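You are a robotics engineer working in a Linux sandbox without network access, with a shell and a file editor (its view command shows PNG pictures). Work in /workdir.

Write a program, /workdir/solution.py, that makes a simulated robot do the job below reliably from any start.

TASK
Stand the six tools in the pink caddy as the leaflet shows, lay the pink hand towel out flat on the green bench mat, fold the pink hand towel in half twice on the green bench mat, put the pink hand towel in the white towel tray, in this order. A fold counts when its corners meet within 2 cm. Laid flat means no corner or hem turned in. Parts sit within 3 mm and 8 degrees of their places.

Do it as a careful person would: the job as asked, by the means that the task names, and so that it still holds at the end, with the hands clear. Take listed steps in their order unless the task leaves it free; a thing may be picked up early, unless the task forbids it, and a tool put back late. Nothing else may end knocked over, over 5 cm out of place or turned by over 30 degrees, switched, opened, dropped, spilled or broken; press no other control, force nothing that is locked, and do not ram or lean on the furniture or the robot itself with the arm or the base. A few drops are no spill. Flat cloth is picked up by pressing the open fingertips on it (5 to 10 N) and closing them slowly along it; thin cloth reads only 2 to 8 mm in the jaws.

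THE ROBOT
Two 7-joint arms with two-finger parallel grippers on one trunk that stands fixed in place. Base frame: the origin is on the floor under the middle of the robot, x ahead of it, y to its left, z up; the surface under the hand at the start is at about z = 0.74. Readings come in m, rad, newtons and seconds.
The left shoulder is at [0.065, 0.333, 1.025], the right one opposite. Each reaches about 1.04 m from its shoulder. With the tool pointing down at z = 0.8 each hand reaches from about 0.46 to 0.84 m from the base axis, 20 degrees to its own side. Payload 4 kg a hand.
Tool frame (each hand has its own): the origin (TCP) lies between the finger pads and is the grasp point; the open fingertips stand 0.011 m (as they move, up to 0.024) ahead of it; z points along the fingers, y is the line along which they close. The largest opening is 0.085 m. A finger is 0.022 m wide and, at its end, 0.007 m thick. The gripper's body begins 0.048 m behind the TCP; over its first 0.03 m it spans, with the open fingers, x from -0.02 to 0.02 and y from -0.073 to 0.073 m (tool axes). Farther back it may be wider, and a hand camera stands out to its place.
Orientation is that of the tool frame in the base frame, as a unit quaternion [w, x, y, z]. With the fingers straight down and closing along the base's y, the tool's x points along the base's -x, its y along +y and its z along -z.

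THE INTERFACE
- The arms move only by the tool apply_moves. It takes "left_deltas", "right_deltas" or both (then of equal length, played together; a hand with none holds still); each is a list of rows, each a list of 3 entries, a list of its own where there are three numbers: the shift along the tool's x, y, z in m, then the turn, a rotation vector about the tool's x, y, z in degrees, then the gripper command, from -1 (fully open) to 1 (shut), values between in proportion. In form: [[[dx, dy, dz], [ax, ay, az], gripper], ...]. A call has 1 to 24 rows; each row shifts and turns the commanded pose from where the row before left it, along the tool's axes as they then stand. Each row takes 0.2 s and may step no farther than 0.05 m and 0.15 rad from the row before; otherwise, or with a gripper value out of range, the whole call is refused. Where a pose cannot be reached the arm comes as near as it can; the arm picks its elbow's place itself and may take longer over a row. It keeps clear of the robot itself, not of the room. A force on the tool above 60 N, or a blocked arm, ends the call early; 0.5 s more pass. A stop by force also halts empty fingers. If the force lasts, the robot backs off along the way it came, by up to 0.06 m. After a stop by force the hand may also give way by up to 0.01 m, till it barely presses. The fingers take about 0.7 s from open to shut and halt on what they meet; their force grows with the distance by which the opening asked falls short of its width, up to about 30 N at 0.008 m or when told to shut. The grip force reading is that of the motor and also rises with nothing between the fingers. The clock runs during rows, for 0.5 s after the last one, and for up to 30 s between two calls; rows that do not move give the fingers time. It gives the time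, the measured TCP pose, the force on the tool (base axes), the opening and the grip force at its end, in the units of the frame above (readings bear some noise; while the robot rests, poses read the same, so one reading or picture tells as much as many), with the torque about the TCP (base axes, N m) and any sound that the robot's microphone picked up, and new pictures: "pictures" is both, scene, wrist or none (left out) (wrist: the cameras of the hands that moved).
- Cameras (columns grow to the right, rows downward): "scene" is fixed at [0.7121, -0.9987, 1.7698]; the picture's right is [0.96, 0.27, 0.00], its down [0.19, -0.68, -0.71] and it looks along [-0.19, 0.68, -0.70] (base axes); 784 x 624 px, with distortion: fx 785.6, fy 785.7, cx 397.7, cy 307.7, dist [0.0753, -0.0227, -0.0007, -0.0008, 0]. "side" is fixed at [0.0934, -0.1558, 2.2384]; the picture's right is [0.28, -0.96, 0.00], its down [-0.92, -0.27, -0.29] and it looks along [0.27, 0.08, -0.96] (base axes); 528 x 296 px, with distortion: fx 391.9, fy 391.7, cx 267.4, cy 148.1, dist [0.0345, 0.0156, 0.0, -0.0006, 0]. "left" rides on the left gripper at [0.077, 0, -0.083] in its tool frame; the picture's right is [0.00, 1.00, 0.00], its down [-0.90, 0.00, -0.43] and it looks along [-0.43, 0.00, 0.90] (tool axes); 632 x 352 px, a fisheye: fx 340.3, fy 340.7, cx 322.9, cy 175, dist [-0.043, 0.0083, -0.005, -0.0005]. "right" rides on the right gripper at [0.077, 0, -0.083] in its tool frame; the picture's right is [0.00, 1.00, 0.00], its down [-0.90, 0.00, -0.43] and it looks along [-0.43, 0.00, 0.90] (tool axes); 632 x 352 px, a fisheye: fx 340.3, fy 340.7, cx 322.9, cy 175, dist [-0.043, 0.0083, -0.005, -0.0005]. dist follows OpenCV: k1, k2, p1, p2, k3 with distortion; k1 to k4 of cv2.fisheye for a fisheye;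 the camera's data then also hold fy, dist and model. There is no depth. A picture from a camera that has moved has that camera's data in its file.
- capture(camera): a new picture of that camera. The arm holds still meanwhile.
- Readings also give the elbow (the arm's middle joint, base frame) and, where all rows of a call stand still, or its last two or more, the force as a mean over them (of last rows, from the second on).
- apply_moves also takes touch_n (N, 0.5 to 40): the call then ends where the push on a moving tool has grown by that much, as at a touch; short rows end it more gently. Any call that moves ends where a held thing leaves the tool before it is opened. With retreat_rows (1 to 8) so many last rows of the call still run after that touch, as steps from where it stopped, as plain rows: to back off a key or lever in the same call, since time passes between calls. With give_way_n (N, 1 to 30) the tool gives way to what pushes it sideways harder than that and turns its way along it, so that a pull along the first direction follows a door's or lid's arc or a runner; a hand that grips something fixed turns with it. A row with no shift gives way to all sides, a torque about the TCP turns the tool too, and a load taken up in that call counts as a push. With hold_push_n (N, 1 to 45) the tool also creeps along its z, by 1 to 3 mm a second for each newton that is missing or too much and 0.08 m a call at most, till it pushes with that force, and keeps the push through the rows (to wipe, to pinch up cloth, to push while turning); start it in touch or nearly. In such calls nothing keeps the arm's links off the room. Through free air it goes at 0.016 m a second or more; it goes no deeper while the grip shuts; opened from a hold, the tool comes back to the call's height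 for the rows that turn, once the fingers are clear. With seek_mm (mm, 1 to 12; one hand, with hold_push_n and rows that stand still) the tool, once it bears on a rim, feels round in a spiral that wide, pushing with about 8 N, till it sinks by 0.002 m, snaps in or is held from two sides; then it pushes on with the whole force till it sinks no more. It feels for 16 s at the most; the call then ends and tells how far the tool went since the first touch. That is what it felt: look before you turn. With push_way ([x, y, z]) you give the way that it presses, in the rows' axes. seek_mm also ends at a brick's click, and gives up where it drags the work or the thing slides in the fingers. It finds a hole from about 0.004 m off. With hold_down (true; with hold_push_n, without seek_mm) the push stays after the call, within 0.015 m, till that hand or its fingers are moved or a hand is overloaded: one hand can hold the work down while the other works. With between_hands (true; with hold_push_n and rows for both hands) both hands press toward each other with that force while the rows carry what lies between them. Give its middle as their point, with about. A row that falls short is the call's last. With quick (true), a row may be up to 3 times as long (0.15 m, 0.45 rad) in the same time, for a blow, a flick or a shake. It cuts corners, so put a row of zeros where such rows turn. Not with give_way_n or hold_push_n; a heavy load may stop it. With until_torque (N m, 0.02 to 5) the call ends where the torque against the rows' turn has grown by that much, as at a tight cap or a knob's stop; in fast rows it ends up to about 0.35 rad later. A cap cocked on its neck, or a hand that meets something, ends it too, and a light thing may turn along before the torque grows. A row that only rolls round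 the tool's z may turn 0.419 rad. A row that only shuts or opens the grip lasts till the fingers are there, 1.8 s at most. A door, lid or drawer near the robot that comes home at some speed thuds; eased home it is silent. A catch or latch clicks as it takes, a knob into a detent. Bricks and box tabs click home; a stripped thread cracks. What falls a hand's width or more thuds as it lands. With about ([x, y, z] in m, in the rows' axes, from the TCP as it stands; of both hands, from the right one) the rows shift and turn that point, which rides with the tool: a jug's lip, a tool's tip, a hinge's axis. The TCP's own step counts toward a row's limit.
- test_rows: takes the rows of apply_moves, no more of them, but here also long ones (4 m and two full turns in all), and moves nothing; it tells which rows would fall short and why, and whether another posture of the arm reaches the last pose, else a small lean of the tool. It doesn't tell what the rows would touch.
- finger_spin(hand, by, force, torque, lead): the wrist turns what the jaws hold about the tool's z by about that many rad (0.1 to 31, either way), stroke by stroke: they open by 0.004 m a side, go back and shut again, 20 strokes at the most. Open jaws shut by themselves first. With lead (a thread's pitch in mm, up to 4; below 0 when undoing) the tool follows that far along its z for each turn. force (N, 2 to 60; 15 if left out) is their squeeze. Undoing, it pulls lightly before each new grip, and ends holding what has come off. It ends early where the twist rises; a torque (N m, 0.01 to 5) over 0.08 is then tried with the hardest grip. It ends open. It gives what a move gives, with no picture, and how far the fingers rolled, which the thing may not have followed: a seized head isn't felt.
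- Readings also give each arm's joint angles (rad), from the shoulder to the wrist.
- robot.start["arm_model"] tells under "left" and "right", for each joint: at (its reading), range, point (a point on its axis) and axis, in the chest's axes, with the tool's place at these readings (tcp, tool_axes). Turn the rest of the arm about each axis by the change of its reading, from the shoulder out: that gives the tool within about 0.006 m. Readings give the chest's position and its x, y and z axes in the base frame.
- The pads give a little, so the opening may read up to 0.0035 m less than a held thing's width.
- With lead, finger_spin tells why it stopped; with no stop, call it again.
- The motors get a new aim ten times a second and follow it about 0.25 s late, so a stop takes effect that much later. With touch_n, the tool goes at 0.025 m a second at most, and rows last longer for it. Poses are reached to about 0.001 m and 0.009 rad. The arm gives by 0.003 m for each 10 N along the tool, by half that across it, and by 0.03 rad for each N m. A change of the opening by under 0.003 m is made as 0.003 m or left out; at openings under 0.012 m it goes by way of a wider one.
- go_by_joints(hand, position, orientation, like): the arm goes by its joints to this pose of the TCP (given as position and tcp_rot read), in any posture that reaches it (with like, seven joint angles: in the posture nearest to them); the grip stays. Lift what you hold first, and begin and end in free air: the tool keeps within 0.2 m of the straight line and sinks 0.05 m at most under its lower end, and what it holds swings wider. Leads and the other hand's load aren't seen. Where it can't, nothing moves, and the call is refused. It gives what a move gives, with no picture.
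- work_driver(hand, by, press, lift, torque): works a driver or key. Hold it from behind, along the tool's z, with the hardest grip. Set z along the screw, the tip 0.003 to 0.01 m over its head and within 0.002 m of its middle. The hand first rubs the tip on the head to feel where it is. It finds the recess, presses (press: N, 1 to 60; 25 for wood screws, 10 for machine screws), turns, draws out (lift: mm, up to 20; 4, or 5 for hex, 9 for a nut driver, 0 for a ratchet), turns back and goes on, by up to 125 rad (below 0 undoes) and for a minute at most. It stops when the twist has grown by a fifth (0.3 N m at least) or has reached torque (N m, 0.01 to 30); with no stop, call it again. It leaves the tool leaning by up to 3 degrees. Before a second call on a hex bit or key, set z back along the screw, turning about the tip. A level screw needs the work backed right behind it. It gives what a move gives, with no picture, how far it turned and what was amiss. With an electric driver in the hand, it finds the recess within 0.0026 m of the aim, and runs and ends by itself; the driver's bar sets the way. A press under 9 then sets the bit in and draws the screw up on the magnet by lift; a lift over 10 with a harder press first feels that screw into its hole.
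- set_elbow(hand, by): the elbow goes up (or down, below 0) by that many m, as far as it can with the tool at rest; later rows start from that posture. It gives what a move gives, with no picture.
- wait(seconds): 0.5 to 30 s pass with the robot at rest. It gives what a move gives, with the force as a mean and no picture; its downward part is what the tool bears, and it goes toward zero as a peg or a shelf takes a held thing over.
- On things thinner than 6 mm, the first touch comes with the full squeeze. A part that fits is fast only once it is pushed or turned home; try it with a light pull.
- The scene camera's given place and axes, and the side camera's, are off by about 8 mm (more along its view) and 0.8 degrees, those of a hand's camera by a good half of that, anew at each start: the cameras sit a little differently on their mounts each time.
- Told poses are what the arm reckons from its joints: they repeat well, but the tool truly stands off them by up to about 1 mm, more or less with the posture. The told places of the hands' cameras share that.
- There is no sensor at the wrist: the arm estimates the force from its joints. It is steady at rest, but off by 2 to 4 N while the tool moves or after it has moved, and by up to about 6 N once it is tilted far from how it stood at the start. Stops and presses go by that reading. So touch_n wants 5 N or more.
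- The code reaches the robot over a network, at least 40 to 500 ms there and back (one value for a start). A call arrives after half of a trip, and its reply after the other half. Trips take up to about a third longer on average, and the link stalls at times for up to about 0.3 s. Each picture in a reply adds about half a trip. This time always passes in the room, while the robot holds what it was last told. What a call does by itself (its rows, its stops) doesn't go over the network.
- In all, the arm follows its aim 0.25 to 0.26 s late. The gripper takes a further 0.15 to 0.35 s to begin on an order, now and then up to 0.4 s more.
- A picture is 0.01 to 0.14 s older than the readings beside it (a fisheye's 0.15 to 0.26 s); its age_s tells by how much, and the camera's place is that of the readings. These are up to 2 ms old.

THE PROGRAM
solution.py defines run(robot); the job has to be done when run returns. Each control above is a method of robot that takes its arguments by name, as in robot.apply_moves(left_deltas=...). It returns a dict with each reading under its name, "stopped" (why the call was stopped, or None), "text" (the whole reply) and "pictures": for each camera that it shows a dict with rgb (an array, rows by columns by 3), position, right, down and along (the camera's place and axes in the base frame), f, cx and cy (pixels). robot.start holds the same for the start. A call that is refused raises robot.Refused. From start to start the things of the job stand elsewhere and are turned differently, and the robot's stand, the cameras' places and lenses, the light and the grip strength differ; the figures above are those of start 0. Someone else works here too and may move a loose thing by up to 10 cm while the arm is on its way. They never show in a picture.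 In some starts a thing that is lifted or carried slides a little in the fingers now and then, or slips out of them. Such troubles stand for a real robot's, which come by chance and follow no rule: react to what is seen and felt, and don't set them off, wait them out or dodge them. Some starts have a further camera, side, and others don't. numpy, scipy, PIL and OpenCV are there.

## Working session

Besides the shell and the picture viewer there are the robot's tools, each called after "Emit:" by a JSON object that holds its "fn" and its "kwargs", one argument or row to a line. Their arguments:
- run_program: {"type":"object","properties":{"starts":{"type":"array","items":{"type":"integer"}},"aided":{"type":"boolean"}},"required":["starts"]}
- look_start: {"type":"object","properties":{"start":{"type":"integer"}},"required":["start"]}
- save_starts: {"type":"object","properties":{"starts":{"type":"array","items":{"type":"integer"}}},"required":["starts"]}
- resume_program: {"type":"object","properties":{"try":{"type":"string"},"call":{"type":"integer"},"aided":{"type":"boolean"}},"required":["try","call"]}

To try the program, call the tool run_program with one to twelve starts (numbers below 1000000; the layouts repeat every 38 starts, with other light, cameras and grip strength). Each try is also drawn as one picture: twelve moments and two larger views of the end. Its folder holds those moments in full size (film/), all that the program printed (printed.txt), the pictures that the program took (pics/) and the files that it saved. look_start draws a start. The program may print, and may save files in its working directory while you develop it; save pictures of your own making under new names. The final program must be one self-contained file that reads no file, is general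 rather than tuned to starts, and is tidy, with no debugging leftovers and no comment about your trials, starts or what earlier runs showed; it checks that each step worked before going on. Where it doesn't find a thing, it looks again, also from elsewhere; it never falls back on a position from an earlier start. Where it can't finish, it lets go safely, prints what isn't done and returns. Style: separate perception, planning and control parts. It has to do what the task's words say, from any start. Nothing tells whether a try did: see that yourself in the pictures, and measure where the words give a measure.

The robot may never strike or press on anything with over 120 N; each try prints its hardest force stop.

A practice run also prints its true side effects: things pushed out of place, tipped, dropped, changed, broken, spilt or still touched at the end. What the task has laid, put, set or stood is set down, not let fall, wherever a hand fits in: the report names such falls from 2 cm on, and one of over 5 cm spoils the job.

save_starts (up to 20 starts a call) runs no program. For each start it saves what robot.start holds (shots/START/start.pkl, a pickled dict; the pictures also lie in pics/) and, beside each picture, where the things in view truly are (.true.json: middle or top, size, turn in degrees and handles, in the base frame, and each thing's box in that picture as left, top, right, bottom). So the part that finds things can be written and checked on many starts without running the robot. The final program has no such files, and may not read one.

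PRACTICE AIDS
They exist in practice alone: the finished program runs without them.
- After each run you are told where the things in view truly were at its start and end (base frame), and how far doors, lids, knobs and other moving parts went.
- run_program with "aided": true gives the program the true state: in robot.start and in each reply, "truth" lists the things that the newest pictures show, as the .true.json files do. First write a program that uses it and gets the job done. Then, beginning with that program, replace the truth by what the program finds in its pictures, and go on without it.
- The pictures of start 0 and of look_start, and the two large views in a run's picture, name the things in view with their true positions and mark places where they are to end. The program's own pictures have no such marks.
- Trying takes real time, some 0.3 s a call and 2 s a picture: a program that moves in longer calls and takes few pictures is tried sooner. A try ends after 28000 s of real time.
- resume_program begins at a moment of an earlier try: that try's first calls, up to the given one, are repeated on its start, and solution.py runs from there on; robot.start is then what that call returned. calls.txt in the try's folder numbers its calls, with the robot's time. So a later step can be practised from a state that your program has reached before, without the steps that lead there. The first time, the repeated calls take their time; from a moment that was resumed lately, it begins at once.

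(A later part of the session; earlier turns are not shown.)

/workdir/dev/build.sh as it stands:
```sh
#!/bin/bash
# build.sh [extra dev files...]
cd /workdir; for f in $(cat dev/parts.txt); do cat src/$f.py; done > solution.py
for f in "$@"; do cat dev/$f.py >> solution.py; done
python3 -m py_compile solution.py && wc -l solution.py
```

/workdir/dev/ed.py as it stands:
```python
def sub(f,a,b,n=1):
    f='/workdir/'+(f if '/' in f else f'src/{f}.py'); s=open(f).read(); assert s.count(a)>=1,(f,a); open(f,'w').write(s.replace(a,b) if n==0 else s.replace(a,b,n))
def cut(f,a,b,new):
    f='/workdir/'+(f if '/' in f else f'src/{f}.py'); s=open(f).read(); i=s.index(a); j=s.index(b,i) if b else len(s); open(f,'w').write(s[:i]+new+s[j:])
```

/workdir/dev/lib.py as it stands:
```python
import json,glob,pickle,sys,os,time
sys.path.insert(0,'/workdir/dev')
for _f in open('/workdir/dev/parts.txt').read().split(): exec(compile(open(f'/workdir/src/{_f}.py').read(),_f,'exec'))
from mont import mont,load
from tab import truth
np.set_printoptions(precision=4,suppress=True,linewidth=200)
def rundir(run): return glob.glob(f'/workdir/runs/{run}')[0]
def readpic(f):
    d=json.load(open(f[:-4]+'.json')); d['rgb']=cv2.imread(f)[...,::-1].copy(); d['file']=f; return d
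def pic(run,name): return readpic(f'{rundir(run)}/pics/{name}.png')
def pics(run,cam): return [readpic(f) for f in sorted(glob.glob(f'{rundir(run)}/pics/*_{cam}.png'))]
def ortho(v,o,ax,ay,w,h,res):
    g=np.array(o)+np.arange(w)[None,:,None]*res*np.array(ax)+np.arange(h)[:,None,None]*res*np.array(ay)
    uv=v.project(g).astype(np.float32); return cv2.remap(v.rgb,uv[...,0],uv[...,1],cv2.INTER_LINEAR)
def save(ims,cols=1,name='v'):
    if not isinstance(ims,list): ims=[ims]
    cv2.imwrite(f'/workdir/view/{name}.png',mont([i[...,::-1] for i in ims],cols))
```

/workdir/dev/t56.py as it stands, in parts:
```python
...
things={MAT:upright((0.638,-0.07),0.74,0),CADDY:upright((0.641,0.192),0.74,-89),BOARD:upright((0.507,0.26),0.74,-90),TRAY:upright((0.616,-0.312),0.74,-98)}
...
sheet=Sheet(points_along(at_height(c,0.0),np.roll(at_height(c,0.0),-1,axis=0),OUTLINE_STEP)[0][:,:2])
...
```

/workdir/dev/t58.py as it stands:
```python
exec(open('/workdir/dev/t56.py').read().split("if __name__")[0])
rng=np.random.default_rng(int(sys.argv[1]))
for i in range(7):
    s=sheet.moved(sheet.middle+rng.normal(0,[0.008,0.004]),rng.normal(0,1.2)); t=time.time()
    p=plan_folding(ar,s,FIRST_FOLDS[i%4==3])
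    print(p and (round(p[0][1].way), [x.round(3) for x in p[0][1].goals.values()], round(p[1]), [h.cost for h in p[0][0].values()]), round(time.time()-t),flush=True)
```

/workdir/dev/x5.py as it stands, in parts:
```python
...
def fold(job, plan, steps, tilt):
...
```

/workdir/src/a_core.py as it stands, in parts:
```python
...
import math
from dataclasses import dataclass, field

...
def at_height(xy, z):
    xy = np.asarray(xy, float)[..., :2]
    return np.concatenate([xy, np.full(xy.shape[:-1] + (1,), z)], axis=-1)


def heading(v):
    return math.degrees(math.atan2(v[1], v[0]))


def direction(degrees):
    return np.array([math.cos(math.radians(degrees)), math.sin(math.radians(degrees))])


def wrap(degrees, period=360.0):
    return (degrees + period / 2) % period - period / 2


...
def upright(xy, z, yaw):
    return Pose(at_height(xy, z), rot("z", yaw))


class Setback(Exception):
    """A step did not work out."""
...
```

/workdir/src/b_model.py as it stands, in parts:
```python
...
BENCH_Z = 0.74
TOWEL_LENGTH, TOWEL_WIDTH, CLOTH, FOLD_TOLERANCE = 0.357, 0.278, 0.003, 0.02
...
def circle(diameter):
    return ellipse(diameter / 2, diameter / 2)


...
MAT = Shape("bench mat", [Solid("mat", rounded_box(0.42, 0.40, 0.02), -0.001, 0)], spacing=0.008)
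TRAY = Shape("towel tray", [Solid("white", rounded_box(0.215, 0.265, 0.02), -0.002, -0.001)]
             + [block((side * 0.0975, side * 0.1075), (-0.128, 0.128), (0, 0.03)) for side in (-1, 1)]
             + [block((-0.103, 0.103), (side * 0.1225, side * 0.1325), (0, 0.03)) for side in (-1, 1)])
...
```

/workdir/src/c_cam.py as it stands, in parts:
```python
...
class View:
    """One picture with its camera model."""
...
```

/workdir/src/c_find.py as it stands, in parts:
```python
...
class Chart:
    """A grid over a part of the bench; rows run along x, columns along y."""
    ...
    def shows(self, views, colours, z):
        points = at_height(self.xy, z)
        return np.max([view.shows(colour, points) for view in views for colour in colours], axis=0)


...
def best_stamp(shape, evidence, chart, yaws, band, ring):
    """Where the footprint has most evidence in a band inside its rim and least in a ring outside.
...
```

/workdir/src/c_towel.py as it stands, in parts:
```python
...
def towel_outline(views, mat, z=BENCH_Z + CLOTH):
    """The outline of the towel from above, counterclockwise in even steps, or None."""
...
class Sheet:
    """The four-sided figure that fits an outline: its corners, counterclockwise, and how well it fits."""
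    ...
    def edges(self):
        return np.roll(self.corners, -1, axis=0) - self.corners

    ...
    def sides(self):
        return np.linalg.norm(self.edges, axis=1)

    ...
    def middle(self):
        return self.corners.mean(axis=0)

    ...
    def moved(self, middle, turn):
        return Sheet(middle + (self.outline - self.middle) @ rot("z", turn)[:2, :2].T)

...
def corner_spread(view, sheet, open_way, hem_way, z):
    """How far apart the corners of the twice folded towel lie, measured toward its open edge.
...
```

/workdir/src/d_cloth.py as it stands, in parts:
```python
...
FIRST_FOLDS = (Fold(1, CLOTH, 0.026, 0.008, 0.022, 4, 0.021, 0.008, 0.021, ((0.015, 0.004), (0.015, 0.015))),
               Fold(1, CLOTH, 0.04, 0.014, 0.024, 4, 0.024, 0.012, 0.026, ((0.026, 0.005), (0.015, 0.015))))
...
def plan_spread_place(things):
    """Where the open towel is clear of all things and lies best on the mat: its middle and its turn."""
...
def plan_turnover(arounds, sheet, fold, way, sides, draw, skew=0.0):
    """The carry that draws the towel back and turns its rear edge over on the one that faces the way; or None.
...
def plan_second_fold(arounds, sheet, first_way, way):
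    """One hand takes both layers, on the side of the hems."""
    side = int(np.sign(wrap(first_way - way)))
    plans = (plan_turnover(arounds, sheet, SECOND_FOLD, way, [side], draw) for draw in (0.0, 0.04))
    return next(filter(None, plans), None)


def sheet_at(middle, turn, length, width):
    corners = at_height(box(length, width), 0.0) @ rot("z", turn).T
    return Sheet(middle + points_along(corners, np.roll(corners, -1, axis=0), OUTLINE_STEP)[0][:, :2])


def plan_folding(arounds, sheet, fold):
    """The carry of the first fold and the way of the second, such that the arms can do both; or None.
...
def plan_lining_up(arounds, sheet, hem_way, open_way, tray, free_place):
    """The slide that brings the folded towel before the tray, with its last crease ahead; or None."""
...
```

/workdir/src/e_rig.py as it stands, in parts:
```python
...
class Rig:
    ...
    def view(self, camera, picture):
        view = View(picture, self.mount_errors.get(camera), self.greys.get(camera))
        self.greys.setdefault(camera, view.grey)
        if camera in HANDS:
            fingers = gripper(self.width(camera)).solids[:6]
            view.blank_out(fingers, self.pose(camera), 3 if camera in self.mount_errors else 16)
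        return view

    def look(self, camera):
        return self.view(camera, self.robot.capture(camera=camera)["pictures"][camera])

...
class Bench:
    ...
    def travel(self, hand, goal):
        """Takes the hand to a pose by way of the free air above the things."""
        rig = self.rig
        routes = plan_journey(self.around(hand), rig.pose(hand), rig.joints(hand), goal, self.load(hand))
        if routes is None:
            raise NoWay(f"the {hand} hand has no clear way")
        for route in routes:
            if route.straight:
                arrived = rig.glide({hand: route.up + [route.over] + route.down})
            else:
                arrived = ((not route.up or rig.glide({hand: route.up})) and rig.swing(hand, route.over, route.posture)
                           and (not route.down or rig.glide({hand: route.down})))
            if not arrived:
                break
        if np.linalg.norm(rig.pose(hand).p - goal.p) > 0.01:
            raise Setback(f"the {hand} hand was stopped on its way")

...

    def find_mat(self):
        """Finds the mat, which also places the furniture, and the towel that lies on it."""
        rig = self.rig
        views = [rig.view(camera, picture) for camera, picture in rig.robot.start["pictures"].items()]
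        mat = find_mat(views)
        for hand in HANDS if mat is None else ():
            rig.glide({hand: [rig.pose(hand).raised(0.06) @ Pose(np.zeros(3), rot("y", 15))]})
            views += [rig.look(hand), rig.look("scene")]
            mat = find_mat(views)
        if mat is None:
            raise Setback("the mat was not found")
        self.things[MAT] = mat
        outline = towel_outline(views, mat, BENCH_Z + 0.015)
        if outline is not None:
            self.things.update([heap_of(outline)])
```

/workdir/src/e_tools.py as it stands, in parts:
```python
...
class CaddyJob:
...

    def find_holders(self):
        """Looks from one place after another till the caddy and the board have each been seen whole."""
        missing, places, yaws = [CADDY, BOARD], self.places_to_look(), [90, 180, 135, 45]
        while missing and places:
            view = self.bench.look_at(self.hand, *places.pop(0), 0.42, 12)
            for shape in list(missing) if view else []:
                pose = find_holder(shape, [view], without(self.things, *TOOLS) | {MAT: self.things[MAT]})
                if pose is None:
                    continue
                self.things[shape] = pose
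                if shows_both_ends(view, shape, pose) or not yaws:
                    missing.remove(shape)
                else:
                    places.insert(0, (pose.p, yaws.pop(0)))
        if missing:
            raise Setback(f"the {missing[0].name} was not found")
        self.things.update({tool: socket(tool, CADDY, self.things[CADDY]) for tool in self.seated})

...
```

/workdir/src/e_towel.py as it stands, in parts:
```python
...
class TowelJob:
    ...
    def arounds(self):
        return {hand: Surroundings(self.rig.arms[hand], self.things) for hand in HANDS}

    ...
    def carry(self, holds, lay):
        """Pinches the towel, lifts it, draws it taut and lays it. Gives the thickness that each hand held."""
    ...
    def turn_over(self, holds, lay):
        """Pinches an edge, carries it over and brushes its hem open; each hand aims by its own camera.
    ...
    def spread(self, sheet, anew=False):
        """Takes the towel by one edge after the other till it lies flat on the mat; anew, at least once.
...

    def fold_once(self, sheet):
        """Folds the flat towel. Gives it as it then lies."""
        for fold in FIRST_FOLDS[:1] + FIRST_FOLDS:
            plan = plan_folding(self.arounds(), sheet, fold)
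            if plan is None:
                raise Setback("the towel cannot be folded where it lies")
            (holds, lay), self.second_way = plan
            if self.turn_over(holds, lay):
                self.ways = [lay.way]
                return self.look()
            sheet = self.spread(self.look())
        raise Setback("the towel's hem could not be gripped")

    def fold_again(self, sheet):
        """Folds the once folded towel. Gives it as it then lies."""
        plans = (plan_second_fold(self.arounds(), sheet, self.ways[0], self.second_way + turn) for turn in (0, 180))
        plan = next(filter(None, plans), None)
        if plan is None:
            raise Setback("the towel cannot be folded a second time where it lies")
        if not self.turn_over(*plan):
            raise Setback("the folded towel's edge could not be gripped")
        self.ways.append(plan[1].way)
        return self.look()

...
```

```bash
cd /workdir && timeout 100 python3 dev/st.py '068_*' '069_*' '070_*' '072_*' | sed 's/.*|F2/F2/; s/~[0-9]* //g' | cut -c1-260
```

```text
117 g16 g16 g16 [the almond oil bottle does not go into its socket] [the almond oil bottle was not found] [the almond oil bottle was not found] [the almond oil bottle was not found] [the almond oil bottle was not found] [the almond oil bottle was not found] [t
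F2 w89 g7 0.28 +14,+2 +14,+9 +0,+0 =17 ^41 <est13> |S4 w82 0.27 +15,+3 +14,+9 +0,+0 =17 ^41 <est13> |L4 w81 [time] [time]
F2 w-92 g12 0.27 +8,-4 +13,-3 +0,-11 =15 ^35 <est9> |S4 w86 0.28 +6,-5 +9,-2 -4,-7 =15 ^31 <est10> |L4 w85 g12 0.26 +5,-6 +10,-4 -4,-6 =15 ^42 <est14>
F2 w90 g7 0.27 +7,+4 +12,+3 -5,-1 =17 ^33 <est14> |S4 w84 0.28 +7,+5 +12,+3 -6,-1 =18 ^31 <est16> |L4 w84 g15 0.26 +3,+1 +6,-5 -10,-4 =15 ^41 <est15>
F2 w90 g10 0.27 +8,-3 +22,-12 +9,-29 =30 ^37 <est16> |S4 w99 0.27 +8,-3 +21,-13 +6,-27 =28 ^36 <est16> |L4 w98 g16 0.27 -1,-8 +20,-13 +3,-27 =27 ^45 <est17>
127 g38 [something has been moved] [something has been moved] [the dusting brush does not stand in its socket] g18 0.4 |w-3 g4/8 0.91 |w177 g4/4 1.0 |w-3 g4/4 0.99 |w177 g4/4 1.0 |w-3 g4/4 0.98 |w-3 g5 0.42 |w177 g8/6 0.48 |w177 g11/7 0.45 |w177 g8/4 0.61 |w-3
F2 w89 g10 0.27 +7,+9 +7,+5 -6,+14 =16 ^34 <est14> |S4 w115 0.27 +7,+9 +7,+4 -5,+13 =15 ^32 <est13> |L4 w112 g12 0.25 +2,+5 +4,+1 -12,+7 =17 ^46 <est13>
136 g27 [the dusting brush does not stand in its socket] [the dusting brush cannot be gripped where it is] [the dusting brush cannot be gripped where it is] [the dusting brush cannot be gripped where it is] [the dusting brush cannot be gripped where it is] [th
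F2 w91 g12 0.27 +6,+6 +15,+9 -1,+8 =17 ^31 <est14> |S4 w106 0.28 +6,+6 +15,+8 -1,+8 =17 ^30 <est15> |L4 w106 g10 0.26 +5,+3 +16,+5 -2,+3 =18 ^41 <est15>
F2 w-91 g7 0.28 +7,-5 +9,-8 -2,-11 =12 ^35 <est11> |S4 w-267 0.27 +9,-5 +13,-9 +1,-13 =15 ^30 <est14> |L4 w100 g14 0.26 +2,-5 +5,-5 -5,-8 =11 ^42 <est9>
F2 w90 g12 0.28 +5,+3 +11,+8 -4,+6 =15 ^31 <est15> |S4 w63 0.28 +4,+3 +9,+7 -7,+4 =16 ^30 <est14> |L4 w62 g9 0.26 +3,+3 +10,+4 -3,+2 =14 ^41 <est10>
F2 w91 g13 0.27 +4,+0 +16,+6 +0,+6 =17 ^33 <est14> |S4 w76 0.28 +3,+0 +14,+5 -2,+4 =16 ^31 <est13> |L4 w75 g10 0.26 +4,+0 +15,+3 -2,+0 =17 ^38 <est14>
F2 w91 g10 0.27 +7,+5 +16,+6 +0,+11 =17 ^33 <est17> |S4 w85 0.28 +8,+5 +16,+6 +0,+11 =17 ^31 <est17> |L4 w82 g10 0.26 +5,+4 +7,+1 -8,+2 =15 ^39 <est14>
F2 w91 g7 0.28 +7,+8 +9,+4 -4,+5 =13 ^33 <est13> |S4 w73 0.28 +6,+7 +8,+2 -6,+3 =14 ^33 <est13> |L4 w70 g10 0.26 +6,+6 +9,+1 -4,-1 =13 ^43 <est9>
F2 w89 g8 0.27 +9,+4 +10,+4 +3,+8 =11 ^34 <est6> |S4 w86 0.27 +9,+4 +9,+5 +1,+8 =10 ^33 <est7> |L4 w85 g12 0.26 +9,+2 +5,-3 +0,+2 =9 ^44 <est7>
F2 w91 g7 0.27 +7,+3 +9,+3 +2,+10 =10 ^33 <est10> |S4 w91 0.28 +7,+3 +9,+2 +2,+9 =10 ^33 <est11> |L4 w89 g10 0.26 +6,+0 +6,-2 -5,+4 =13 ^41 <est9>
F2 w89 g7 0.28 +9,-7 +3,-3 -2,-3 =12 ^39 <est6> |S4 w113 0.27 +9,-6 +4,-2 -2,-1 =12 ^37 <est8> |L4 w114 g10 0.26 +11,-7 +10,-1 +3,-3 =13 ^44 <est6>
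F2 w89 g7 0.27 +11,+5 +5,+0 -1,+5 =12 ^32 <est6> |S4 w90 0.27 +11,+5 +5,+0 -1,+5 =12 ^33 <est6> |L4 w89 g10 0.26 +10,+4 +5,-4 -3,+0 =14 ^41 <est9>
162 g16 g16 [the left hand was stopped on its way] [the corrector pen was not found] [the corrector pen was not found] [the corrector pen was not found] [the corrector pen was not found] [the corrector pen was not found] [the corrector pen was not found]
F2 w89 g8 0.26 +11,+4 +13,+10 +5,+8 =16 ^35 <est13> |S4 w70 0.28 +11,+3 +12,+10 +4,+8 =16 ^31 <est14> |L4 w67 g18 0.26 +10,+3 +12,+7 +2,+7 =14 ^41 <est10>
F2 w91 g7 0.28 +8,+10 +9,+6 -4,+9 =13 ^33 <est14> |S4 w104 SLIP 0.28 +9,+9 +9,+5 -4,+7 =14 ^31 <est13> |L4 w102 g9 0.27 +6,+5 +10,+5 -10,+2 =20 ^38 <est18>
F2 w92 g8 0.28 +10,+2 -4,+1 -8,+0 =18 ^35 <est11> |S4 w104 0.27 +10,+2 -4,+1 -7,+1 =17 ^33 <est12> |L4 w102 g16 0.27 +16,+3 -1,+0 -4,+7 =20 ^40 <est20>
F2 w91 g12 0.28 +8,+13 +7,+9 -4,+10 =15 ^37 <est12> |S4 w79 0.28 +7,+13 +6,+8 -5,+8 =14 ^37 <est11> |L4 w79 g17 0.26 +6,+7 +9,+3 -4,+2 =12 ^40 <est12>
F2 w93 g6 0.27 +6,+5 +9,+2 -6,+3 =15 ^32 <est14> |S4 w122 0.28 +6,+4 +9,+1 -5,+4 =14 ^32 <est15> |L4 w118 g9 0.27 +3,+4 +11,+1 -9,-2 =20 ^40 <est16>
F2 w91 g7 0.28 +16,+8 +2,+5 +0,+5 =18 ^40 <est13> |S4 w82 [time] [time]
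F2 w90 g6 0.28 +10,-10 +10,-12 +2,-1 =16 ^43 <est12> |S4 w95 0.27 +10,-11 +9,-12 +2,-1 =15 ^43 <est14> |L4 w98 g9 0.26 +11,-10 +12,-10 +3,-5 =15 ^45 <est11>
203 g38 0.4 |w-3 g4/8 0.88 |w177 g4/4 1.0 |w-3 g4/4 0.98 |w177 g11/4 0.15 |w-3 g0 SLIP g0 0.13 |w177 g12/0 g0 0.14 |w177 g10/0 g0 0.12 |w-3 g0 SLIP g0 0.12 |w-3 [time] [time]
F2 w91 g7 0.26 +10,-4 +1,-7 +3,-4 =11 ^32 <est6> |S4 w64 0.27 +11,-4 +2,-6 +3,-4 =11 ^31 <est6> |L4 w64 g14 0.27 +16,-6 +0,-2 -2,-8 =18 ^40 <est15>
F2 w89 g7 0.28 +10,-8 +9,-9 +1,+1 =13 ^40 <est9> |S4 w118 0.28 +10,-7 +9,-8 +1,+2 =13 ^39 <est13> |L4 w120 g10 0.26 +12,-7 +10,-7 +3,-1 =14 ^42 <est6>
F2 w90 g11 0.27 +7,-10 +1,-6 -4,-2 =14 ^41 <est8> |S4 w65 0.28 +7,-10 +1,-6 -4,-3 =13 ^41 <est8> |L4 w65 g12 0.26 +5,-9 +4,-6 -6,-2 =13 ^43 <est11>
F2 w87 g7 0.28 +13,+10 +10,+5 +6,+12 =16 ^35 <est6> |S4 w65 0.27 +12,+9 +10,+6 +5,+11 =15 ^34 <est10> |L4 w63 g9 0.26 +12,+8 +11,+4 +3,+8 =14 ^39 <est9>
213 g16 [the glass nail file has slipped out] [the glass nail file cannot be gripped where it is] [the glass nail file cannot be gripped where it is] [the glass nail file cannot be gripped where it is] [the glass nail file cannot be gripped where it is] [the g
F2 w-89 g8 0.27 +9,-10 +9,-11 -2,-12 =14 ^42 <est11> |S4 w-266 0.28 +12,-11 +12,-12 +2,-13 =17 ^38 <est13> |L4 w99 g10 0.26 +8,-9 +11,-7 +0,-6 =13 ^40 <est8>
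F2 w90 g7 0.27 +9,-8 -2,-4 -5,+0 =16 ^33 <est7> |S4 w69 0.27 +9,-9 -3,-4 -6,-1 =16 ^32 <est7> |L4 w67 g17 0.26 +16,-12 +1,-2 -3,-3 =21 ^44 <est15>
F2 w93 g7 0.28 +8,+5 +10,+6 -4,+4 =14 ^33 <est14> |S4 w65 0.28 +8,+5 +10,+6 -5,+3 =15 ^32 <est15> |L4 w62 g10 0.26 +6,+4 +7,+1 -7,-2 =14 ^40 <est11>
F2 w92 g7 0.28 +9,+7 +14,+4 +6,+4 =15 ^32 <est13> |S4 w79 0.27 +9,+6 +14,+2 +5,+3 =14 ^32 <est15> |L4 w75 g10 0.27 +9,+4 +14,-3 +5,-2 =15 ^43 <est8>
F2 w91 g8 0.27 +13,+7 +3,+0 +1,+7 =15 ^33 <est6> |S4 w80 0.27 +13,+6 +3,+0 +0,+5 =15 ^33 <est6> |L4 w81 g11 0.26 +14,+4 +8,-3 +1,+1 =14 ^39 <est8>
F2 w89 g8 0.26 +9,+4 -1,-1 -5,+3 =14 ^34 <est9> |S4 w82 0.27 +9,+4 -1,-1 -5,+2 =15 ^35 <est7> |L4 w82 g10 0.27 +10,+5 +6,-2 -2,+1 =13 ^41 <est9>
F2 w85 g6 0.28 +11,-2 +14,-15 -10,-32 =37 ^45 <est47> |L4 w0 g5 0.66 -310,-64 -76,-78 +138,-65 =448 ^33 |w0 g9/7 [time] [time] [time] [time]
241 0.4 |w0 g5/8 0.7 |w180 g6/9 0.72 |w0 g5 0.57 |w180 g6/0 g7 0.63 |w0 g6/6 0.63 |w0 [time] [time]
F2 w91 g7 0.27 +10,+0 +3,+4 +5,+7 =10 ^32 <est1> |S4 w64 0.28 +10,+0 +3,+4 +4,+6 =10 ^33 <est6> |L4 w64 g15 0.27 +11,+1 +1,+0 -3,+6 =15 ^39 <est11> [time]
F2 w96 g7 0.27 +11,+5 +15,+6 +8,+24 =26 ^36 <est12> |S4 w120 SLIP 0.28 +12,+6 +15,+3 +10,+23 =25 ^32 <est13> |L4 w117 g12 0.26 +12,+4 +15,+0 +7,+16 =17 ^43 <est6>
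F2 w89 g7 0.27 +6,-2 +10,-4 -2,+0 =13 ^35 <est10> |S4 w68 0.28 +6,-3 +10,-4 -1,-2 =12 ^33 <est17> |L4 w0 g0 g0 0.28 +5,+5 +10,+8 +2,+0 =13 ^32 |w180 g5/8 [time] [time] [time]
F2 w87 g7 0.28 +12,+8 +14,+8 +2,+7 =16 ^33 <est13> |S4 w67 0.28 +12,+7 +13,+7 +1,+5 =15 ^31 <est12> |L4 w64 g12 0.26 +9,+5 +12,+3 +0,+5 =12 ^39 <est11>
F2 w-90 g7 0.27 +12,-2 +10,-1 +4,-7 =12 ^34 <est10> |S4 w-266 SLIP 0.27 +13,-2 +11,-1 +6,-7 =13 ^31 <est9> |L4 w100 g10 0.26 +11,-5 +13,-5 +6,-11 =14 ^41 <est6>
F2 w92 g8 0.27 +10,+5 +11,+8 +1,+14 =14 ^32 <est12> |S4 w70 0.28 +10,+6 +10,+7 +1,+12 =12 ^31 <est17> |L4 w0 g0 g0 0.28 -1,+11 -1,+13 -6,+2 =13 ^27 |w180 g13/15 [time] [time] [time] [time]
F2 w94 g8 0.27 +6,+6 +10,+7 +2,+10 =12 ^33 <est10> |S4 w63 0.28 +8,+5 +9,+6 +1,+9 =11 ^31 <est14> |L4 w63 g10 0.26 +8,+5 +14,+5 +5,+6 =15 ^41 <est8>
255 0.42 |w0 g4/9 <clings> 0.88 |w180 g4/9 <clings> 0.93 |w0 g4 0.53 |w180 g6/4 0.72 |w0 g4 <clings> 0.65 |w0 [time] [time]
```

```bash
cd /workdir && cat > dev/t59.py <<'E'
exec(open('/workdir/dev/L.py').read())
END={290:([[0.412,-0.31],[0.412,-0.333],[0.418,-0.326],[0.404,-0.305]],(0.538,-0.12)),293:([[0.569,-0.168],[0.577,-0.157],[0.575,-0.172],[0.572,-0.176]],(0.488,0.03)),
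28:([[0.763,-0.179],[0.763,-0.177],[0.763,-0.19],[0.765,-0.185]],(0.738,0.03)),30:([[0.491,-0.363],[0.496,-0.364],[0.49,-0.356],[0.497,-0.354]],(0.538,-0.12)),
31:([[0.631,-0.281],[0.633,-0.285],[0.63,-0.293],[0.636,-0.291]],(0.738,0.03)),32:([[0.512,-0.21],[0.502,-0.209],[0.501,-0.218],[0.5,-0.216]],(0.638,-0.02)),
33:([[0.602,-0.292],[0.598,-0.288],[0.595,-0.303],[0.61,-0.303]],(0.588,-0.07)),34:([[0.549,-0.127],[0.552,-0.127],[0.547,-0.136],[0.553,-0.133]],(0.488,0.13)),
35:([[0.495,-0.265],[0.502,-0.261],[0.491,-0.27],[0.502,-0.273]],(0.538,-0.12)),36:([[0.44,-0.447],[0.447,-0.44],[0.439,-0.435],[0.441,-0.433]],(0.538,-0.12))}
ims=[]
for st,(c,m) in END.items():
    c=np.array(c); run=f'073_start{st}'; mat=upright(m,0.74,0)
    P=sorted(pics(run,'left')+pics(run,'right'),key=lambda p:p['file']); P=[p for p in P if p['position'][2]>1.15][-3:]
    out=[]
    for j,p in enumerate(P):
        cam=p['file'].split('_')[-1][:-4]; v=View(p,None,View(pics(run,cam)[0]).grey)
        s=Sheet(towel_outline([v],mat,BENCH_Z+4*CLOTH))
        if j==2:
            ow=90; hw=0 if c[:,0].mean()>s.middle[0] else 180; out.append('est %.0f'%(1e3*corner_spread(v,s,ow,hw,BENCH_Z+4*CLOTH)))
        out.append('%s d%.0f'%((s.sides*1e3).round().astype(int),s.dent*1e3))
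        if st in (290,293,33,34):
            o=at_height(s.middle+[0.12,0.12],BENCH_Z+0.012); im=ortho(v,o,[0,-1,0],[-1,0,0],400,400,0.0006)
            if j==2:
                for k,q in enumerate(c): cv2.circle(im,(int((o[1]-q[1])/0.0006),int((o[0]-q[0])/0.0006)),3,(0,255,255),1)
            ims.append(im)
    print(st,'true %.1f'%(1e3*max(np.linalg.norm(a-b) for a in c for b in c)),*out)
save(ims,3,'a')
E
timeout 200 python3 dev/t59.py
```

```text
290 true 29.1 [142 169 142 177] d4 [142 169 135 174] d5 est 9 [147 177 145 172] d7
293 true 19.6 [134 180 151 178] d5 [180 154 179 132] d7 est 13 [171 142 175 134] d3
28 true 13.0 [135 175 150 171] d3 [138 180 150 177] d4 est 13 [139 177 147 179] d3
30 true 10.8 [176 140 177 138] d5 [172 138 172 139] d4 est 7 [178 136 181 142] d6
31 true 12.0 [140 172 150 175] d4 [149 168 139 182] d9 est 10 [144 178 138 180] d3
32 true 13.6 [176 149 180 141] d3 [181 143 177 147] d3 est 11 [174 133 185 149] d7
33 true 19.2 [136 173 148 173] d3 [136 175 146 174] d3 est 10 [130 166 144 178] d4
34 true 10.3 [174 152 174 133] d6 [173 152 174 133] d7 est 8 [170 138 178 131] d4
35 true 14.2 [174 139 172 139] d4 [171 138 174 140] d4 est 9 [173 132 177 141] d3
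36 true 14.0 [179 138 177 142] d5 [142 172 134 173] d3 est 6 [142 176 132 179] d3
```

View /workdir/view/a.png

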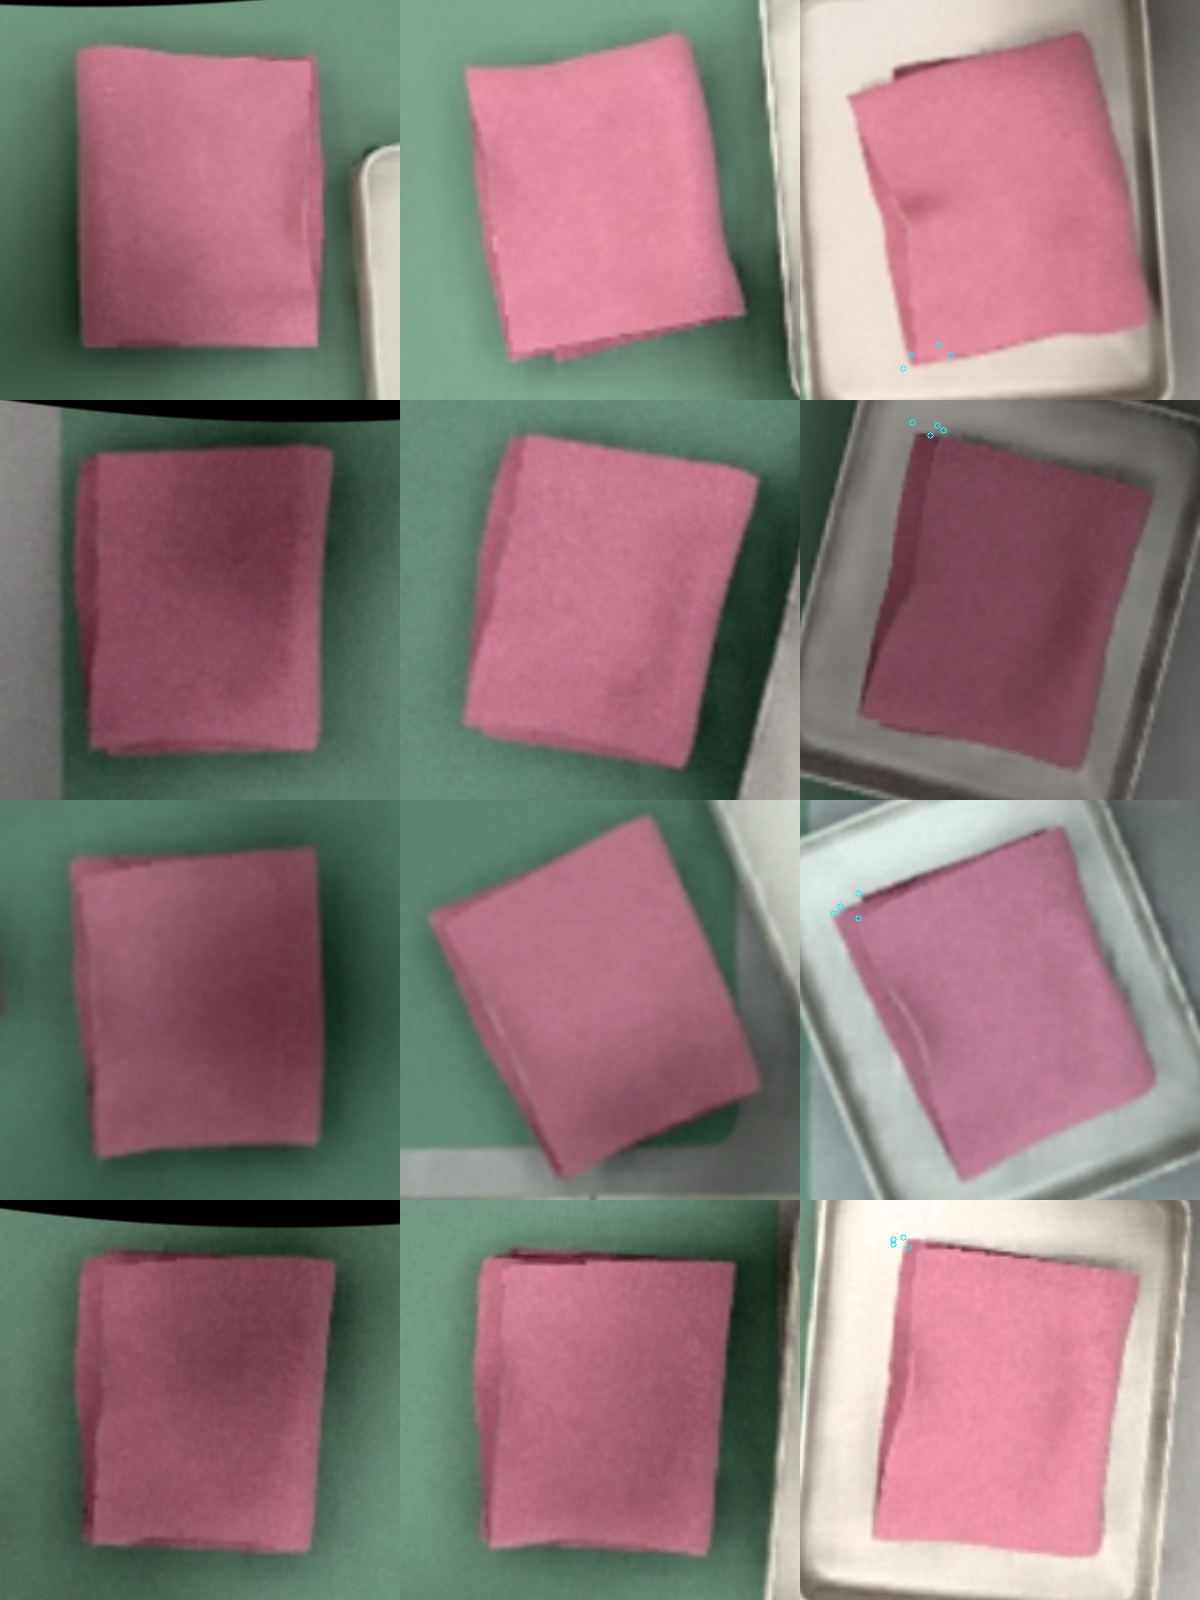

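```bash
cd /workdir && cat > dev/t60.py <<'E'
exec(open('/workdir/dev/L.py').read())
def views_of(d):
    fs=sorted(glob.glob(d+'/pics/000_*.png')); out=[]
    for f in fs:
        out.append(View(readpic(f)))
    return out
chart = Chart((0.0, -0.95), (1.2, 0.95), 0.005)
for d in sorted(glob.glob('/workdir/shots/*'))+sorted(glob.glob('/workdir/runs/073_*'))+sorted(glob.glob('/workdir/runs/070_*')):
    ev=chart.shows(views_of(d),("mat","towel"),BENCH_Z)
    r=[best_stamp(MAT,ev,chart,[y],0.06,0.04) for y in (0,30,45,60)]
    print(d[9:],r[0][0].p[:2].round(2),['%.2f'%x[1] for x in r],'TURNED' if np.argmax([x[1] for x in r]) else '')
E
timeout 250 python3 dev/t60.py
```

```text
shots/0 [ 0.49 -0.05] ['0.82', '0.44', '0.38', '0.38'] 
shots/1 [ 0.64 -0.12] ['0.80', '0.35', '0.33', '0.38'] 
shots/10 [ 0.55 -0.  ] ['0.78', '0.41', '0.38', '0.41'] 
shots/105 [ 0.48 -0.56] ['0.31', '0.47', '0.66', '0.44'] TURNED
shots/11 [ 0.59 -0.06] ['0.84', '0.34', '0.32', '0.38'] 
shots/12 [0.55 0.19] ['0.67', '0.35', '0.34', '0.39'] 
shots/13 [ 0.59 -0.06] ['0.75', '0.39', '0.34', '0.38'] 
shots/14 [ 0.54 -0.01] ['0.83', '0.39', '0.34', '0.36'] 
shots/15 [ 0.68 -0.06] ['0.76', '0.40', '0.36', '0.35'] 
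shots/16 [0.58 0.03] ['0.76', '0.37', '0.36', '0.38'] 
shots/17 [ 0.64 -0.02] ['0.91', '0.38', '0.37', '0.42'] 
shots/18 [ 0.63 -0.06] ['0.85', '0.40', '0.33', '0.35'] 
shots/19 [ 0.58 -0.07] ['0.88', '0.38', '0.35', '0.39'] 
shots/2 [ 0.64 -0.02] ['0.88', '0.40', '0.37', '0.40'] 
shots/20 [ 0.44 -0.12] ['0.88', '0.40', '0.35', '0.38'] 
shots/21 [0.58 0.03] ['0.88', '0.38', '0.36', '0.44'] 
shots/22 [ 0.63 -0.06] ['0.79', '0.37', '0.34', '0.39'] 
shots/23 [0.48 0.13] ['0.82', '0.41', '0.37', '0.37'] 
shots/24 [ 0.54 -0.12] ['0.77', '0.39', '0.36', '0.36'] 
shots/25 [ 0.54 -0.02] ['0.87', '0.39', '0.36', '0.40'] 
shots/26 [ 0.48 -0.07] ['0.70', '0.41', '0.37', '0.38'] 
shots/27 [0.49 0.04] ['0.75', '0.33', '0.30', '0.33'] 
shots/29 [ 0.58 -0.47] ['0.34', '0.40', '0.55', '0.41'] TURNED
shots/3 [ 0.62 -0.12] ['0.75', '0.39', '0.35', '0.37'] 
shots/37 [ 0.64 -0.06] ['0.71', '0.34', '0.33', '0.37'] 
shots/4 [0.54 0.04] ['0.81', '0.39', '0.36', '0.40'] 
shots/5 [ 0.68 -0.07] ['0.77', '0.43', '0.38', '0.37'] 
shots/6 [ 0.64 -0.12] ['0.85', '0.37', '0.35', '0.39'] 
shots/67 [ 0.57 -0.48] ['0.31', '0.48', '0.71', '0.46'] TURNED
shots/7 [0.64 0.07] ['0.87', '0.40', '0.36', '0.40'] 
shots/75 [ 0.64 -0.06] ['0.69', '0.34', '0.33', '0.36'] 
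shots/8 [ 0.55 -0.02] ['0.85', '0.40', '0.34', '0.38'] 
shots/9 [0.64 0.08] ['0.94', '0.40', '0.36', '0.40'] 
runs/073_start28 [0.74 0.02] ['0.69', '0.41', '0.35', '0.37'] 
runs/073_start29 [ 0.58 -0.47] ['0.34', '0.40', '0.55', '0.41'] TURNED
runs/073_start290 [ 0.54 -0.09] ['0.73', '0.39', '0.36', '0.35'] 
runs/073_start293 [0.5  0.03] ['0.75', '0.34', '0.32', '0.33'] 
runs/073_start30 [ 0.54 -0.1 ] ['0.85', '0.39', '0.36', '0.40'] 
runs/073_start31 [0.73 0.03] ['0.88', '0.40', '0.37', '0.40'] 
runs/073_start32 [ 0.64 -0.01] ['0.78', '0.42', '0.39', '0.42'] 
runs/073_start33 [ 0.59 -0.07] ['0.82', '0.38', '0.32', '0.38'] 
runs/073_start34 [0.49 0.13] ['0.91', '0.37', '0.34', '0.40'] 
runs/073_start35 [ 0.54 -0.12] ['0.61', '0.35', '0.31', '0.33'] 
runs/073_start36 [ 0.54 -0.11] ['0.84', '0.42', '0.38', '0.39'] 
runs/073_start37 [ 0.64 -0.06] ['0.71', '0.34', '0.33', '0.37'] 
runs/070_start194 [0.54 0.03] ['0.77', '0.34', '0.33', '0.36'] 
runs/070_start202 [0.5  0.19] ['0.69', '0.39', '0.36', '0.39'] 
runs/070_start203 [ 0.58 -0.07] ['0.75', '0.35', '0.33', '0.37'] 
runs/070_start209 [ 0.59 -0.07] ['0.88', '0.39', '0.36', '0.39'] 
runs/070_start210 [ 0.44 -0.12] ['0.89', '0.40', '0.34', '0.38'] 
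runs/070_start211 [0.58 0.03] ['0.84', '0.40', '0.37', '0.42'] 
runs/070_start212 [ 0.62 -0.07] ['0.72', '0.35', '0.36', '0.39'] 
runs/070_start213 [0.48 0.14] ['0.89', '0.43', '0.37', '0.38'] 
runs/070_start214 [ 0.54 -0.12] ['0.76', '0.39', '0.36', '0.36'] 
runs/070_start215 [ 0.53 -0.02] ['0.80', '0.40', '0.37', '0.40'] 
runs/070_start216 [ 0.48 -0.07] ['0.79', '0.37', '0.33', '0.37'] 
runs/070_start217 [0.48 0.03] ['0.78', '0.32', '0.31', '0.33'] 
```

```bash
cd /workdir && cat > dev/t61.py <<'E'
exec(open('/workdir/dev/t56.py').read().split("if __name__")[0])
rng=np.random.default_rng(2); fold=FIRST_FOLDS[0]
for i in range(7):
    d=rng.normal(0,[0.008,0.004]); r=rng.normal(0,1.2); s=sheet.moved(sheet.middle+d,r)
    if i not in (4,6): continue
    print((d*1e3).round(),r)
    k = int((s.sides[:2] + s.sides[2:]).argmax()); away = wrap(heading(s.edges[k] - s.edges[k + 2]), 180); way=away
    for draw in np.arange(0.06,0.19,0.03):
        place=s.middle + (TOWEL_LENGTH / 4 - fold.slide - draw) * direction(way)
        print(round(way),round(draw,2),place.round(3),'first',[bool(plan_turnover(ar,s,fold,way,[1,-1],draw,sk)) for sk in (2.4,-2.4)],'second',[bool(plan_second_fold(ar,sheet_at(place,away,TOWEL_LENGTH/2,TOWEL_WIDTH),way,away+q)) for q in (90,-90)])
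E
timeout 200 python3 dev/t61.py
```

```text
[-3. -3.] 0.5459496854890266
-6 0.06 [ 0.629 -0.066] first [True, True] second [False, False]
-6 0.09 [ 0.599 -0.063] first [False, False] second [False, False]
-6 0.12 [ 0.569 -0.06 ] first [False, False] second [False, True]
-6 0.15 [ 0.539 -0.057] first [False, False] second [False, True]
-6 0.18 [ 0.509 -0.054] first [False, False] second [False, True]
[ 1. -4.] 1.0097579668441716
-5 0.06 [ 0.632 -0.066] first [False, True] second [False, False]
-5 0.09 [ 0.603 -0.063] first [False, True] second [False, False]
-5 0.12 [ 0.573 -0.061] first [False, False] second [False, True]
-5 0.15 [ 0.543 -0.058] first [False, False] second [False, True]
-5 0.18 [ 0.513 -0.055] first [False, False] second [False, True]
```

```bash
cd /workdir && sed -n 1,30p src/a_core.py && cat > /tmp/e.py <<'E'
exec(open('/workdir/dev/ed.py').read())
cut('e_towel','    def fold_once','    def fold_again','''    def fold_once(self, sheet):
        """Folds the flat towel; where the hands have no room, it is laid anew first. Gives it as it then lies."""
        for fold in FIRST_FOLDS[:1] + FIRST_FOLDS:
            plans = (plan_folding(self.arounds(), sheet, replace(fold, inset=fold.inset + more)) for more in (0, 0.01))
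            carry, self.second_way = next(filter(None, plans), (None, None))
            if carry and self.turn_over(*carry):
                self.ways = [carry[1].way]
                return self.look()
            sheet = self.spread(self.look(), anew=carry is None)
        raise Setback("the towel's hem could not be turned over")

''')
sub('a_core','from dataclasses import dataclass','from dataclasses import dataclass, replace')
cut('c_find','def find_mat','def find_holder','''def find_mat(views, yaws=(0,)):
    chart = Chart((0.0, -0.8), (1.2, 0.8), 0.005)
    pose, score = best_stamp(MAT, chart.shows(views, ("mat", "towel"), BENCH_Z), chart, yaws, 0.06, 0.04)
    return pose if score > 0.2 else None


''')
sub('e_rig','''        rig = self.rig
        views = [rig.view(camera, picture) for camera, picture in rig.robot.start["pictures"].items()]
        mat = find_mat(views)
''','''        rig, yaws = self.rig, (0, 30, 45, 60)
        views = [rig.view(camera, picture) for camera, picture in rig.robot.start["pictures"].items()]
        mat = find_mat(views, yaws)
''')
sub('e_rig','''            mat = find_mat(views)
        if mat is None:
            raise Setback("the mat was not found")
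''','''            mat = find_mat(views, yaws)
        if mat is None:
            raise Setback("the mat was not found")
        if abs(mat.yaw) > 15:
            raise Setback("the bench stands at a slant, where only one hand reaches the mat")
''')
E
python3 /tmp/e.py && dev/build.sh && sed -i 's/p=plan_folding(ar,s,FIRST_FOLDS\[i%4==3\])/f=FIRST_FOLDS[i%4==3]; p=plan_folding(ar,s,f) or print("wide") or plan_folding(ar,s,replace(f,inset=f.inset+0.01))/' dev/t58.py && (timeout 170 python3 dev/t58.py 3 > /tmp/o1 &  timeout 170 python3 dev/t58.py 2 > /tmp/o2; wait; cat /tmp/o1 /tmp/o2)
```

```text
"""Fills the manicure caddy, then spreads the hand towel, folds it twice and puts it in the tray.

The file has four parts: models of the things, perception (pictures to poses), planning (poses to
grasps and arm postures) and control (moves, and the checked steps of the job).
"""
import contextlib
import functools
import itertools
import math
from dataclasses import dataclass, field

import cv2
import numpy as np
from scipy import ndimage
from scipy.spatial.transform import Rotation

# ======================================================================================
# Geometry
# ======================================================================================

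HANDS = ("left", "right")
UP = np.array([0.0, 0.0, 1.0])
TOOL_DOWN = np.diag([-1.0, 1.0, -1.0])


def turning(vector):
    """The rotation matrix of a rotation vector."""
    return cv2.Rodrigues(np.array(vector, float))[0]


2780 solution.py
wide
(-6, [array([0.659, 0.065]), array([ 0.631, -0.211])], -96, [0.0, 0.0]) 24
wide
(-7, [array([0.64 , 0.073]), array([ 0.609, -0.203])], -97, [0.0, 0.0]) 23
wide
(-7, [array([0.66, 0.07]), array([ 0.625, -0.205])], -97, [0.0, 0.0]) 21
(-7, [array([0.635, 0.08 ]), array([ 0.603, -0.196])], -97, [0.0, 0.0]) 7
wide
(-8, [array([0.645, 0.072]), array([ 0.609, -0.203])], -98, [0.0, 0.0]) 24
(-7, [array([0.641, 0.077]), array([ 0.61 , -0.199])], -97, [0.0, 0.0]) 7
(-6, [array([0.652, 0.075]), array([ 0.622, -0.201])], -96, [0.0, 0.0]) 7
(-7, [array([0.676, 0.069]), array([ 0.644, -0.206])], -97, [0.6, 1.2]) 13
(-5, [array([0.651, 0.081]), array([ 0.628, -0.196])], -95, [0.0, 0.0]) 5
(-6, [array([0.641, 0.079]), array([ 0.612, -0.198])], -96, [0.0, 0.0]) 7
(-7, [array([0.633, 0.08 ]), array([ 0.602, -0.196])], -97, [0.0, 0.0]) 7
wide
(-6, [array([0.64 , 0.072]), array([ 0.613, -0.204])], -96, [0.0, 0.0]) 17
(-7, [array([0.645, 0.077]), array([ 0.611, -0.199])], -97, [0.0, 0.0]) 7
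wide
(-5, [array([0.643, 0.072]), array([ 0.617, -0.204])], -95, [0.0, 0.0]) 24
```

```bash
cd /workdir && sed -i 's/import dataclass, replace, field/import dataclass, field, replace/' src/a_core.py && dev/build.sh && cat > dev/t62.py <<'E'
exec(open('/workdir/dev/t56.py').read().split("if __name__")[0])
rng=np.random.default_rng(int(sys.argv[1])); tray=things[TRAY]; place=plan_spread_place(things)
for x in (0.575,0.56,0.54,0.52):
    t=time.time(); way=-6+rng.normal(0,1.5); mid=np.array([x,-0.061+(0.611-x)*0.105+rng.normal(0,0.004)])
    strip=sheet_at(mid,way,TOWEL_LENGTH/2,TOWEL_WIDTH); p=plan_second_fold(ar,strip,way,way-90)
    if not p: print(x,'no second'); continue
    w2=p[1].way; pk=sheet_at(mid+(TOWEL_WIDTH/4-0.021)*direction(w2),way,TOWEL_LENGTH/2,TOWEL_WIDTH/2)
    s=plan_lining_up(ar,pk,way,w2,tray,place[0])
    print(x,list(p[0]),[round(h.cost,1) for h in p[0].values()],s and (s[0],s[1][-1].p.round(3),round(wrap(s[1][-1].yaw-s[1][0].yaw))),round(time.time()-t),flush=True)
E
(timeout 100 python3 dev/t62.py 3 > /tmp/o1 &  timeout 100 python3 dev/t62.py 2 > /tmp/o2; wait; cat /tmp/o1 /tmp/o2)
```

```text
2780 solution.py
0.575 ['right'] [0.6] ('right', array([ 0.646, -0.099,  0.763]), 175) 0
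0.56 ['right'] [0.0] ('right', array([ 0.646, -0.099,  0.763]), 177) 0
0.54 ['right'] [0.0] ('right', array([ 0.646, -0.099,  0.763]), 179) 0
0.52 ['right'] [0.0] ('right', array([ 0.646, -0.099,  0.763]), -179) 0
0.575 ['right'] [1.2] ('right', array([ 0.646, -0.099,  0.763]), 178) 0
0.56 ['right'] [0.0] ('right', array([ 0.646, -0.099,  0.763]), 179) 0
0.54 ['right'] [0.0] ('right', array([ 0.646, -0.099,  0.763]), 175) 0
0.52 ['right'] [0.0] ('right', array([ 0.646, -0.099,  0.763]), 178) 0
```

```bash
cd /workdir && timeout 60 python3 dev/names.py; awk 'length>120' solution.py; cp solution.py sol_074.py; cp -r src src_bak_074; shuf -i 1000-999999 -n 10 | awk '{printf "%s(%d) ", $1, $1%38}'; echo
```

```text
undefined self top
unused ['run']
unused methods []
unknown self attrs []
361556(24) 359121(21) 88754(24) 215742(16) 126197(37) 695107(11) 638918(24) 580144(36) 507370(32) 853953(17) 
```

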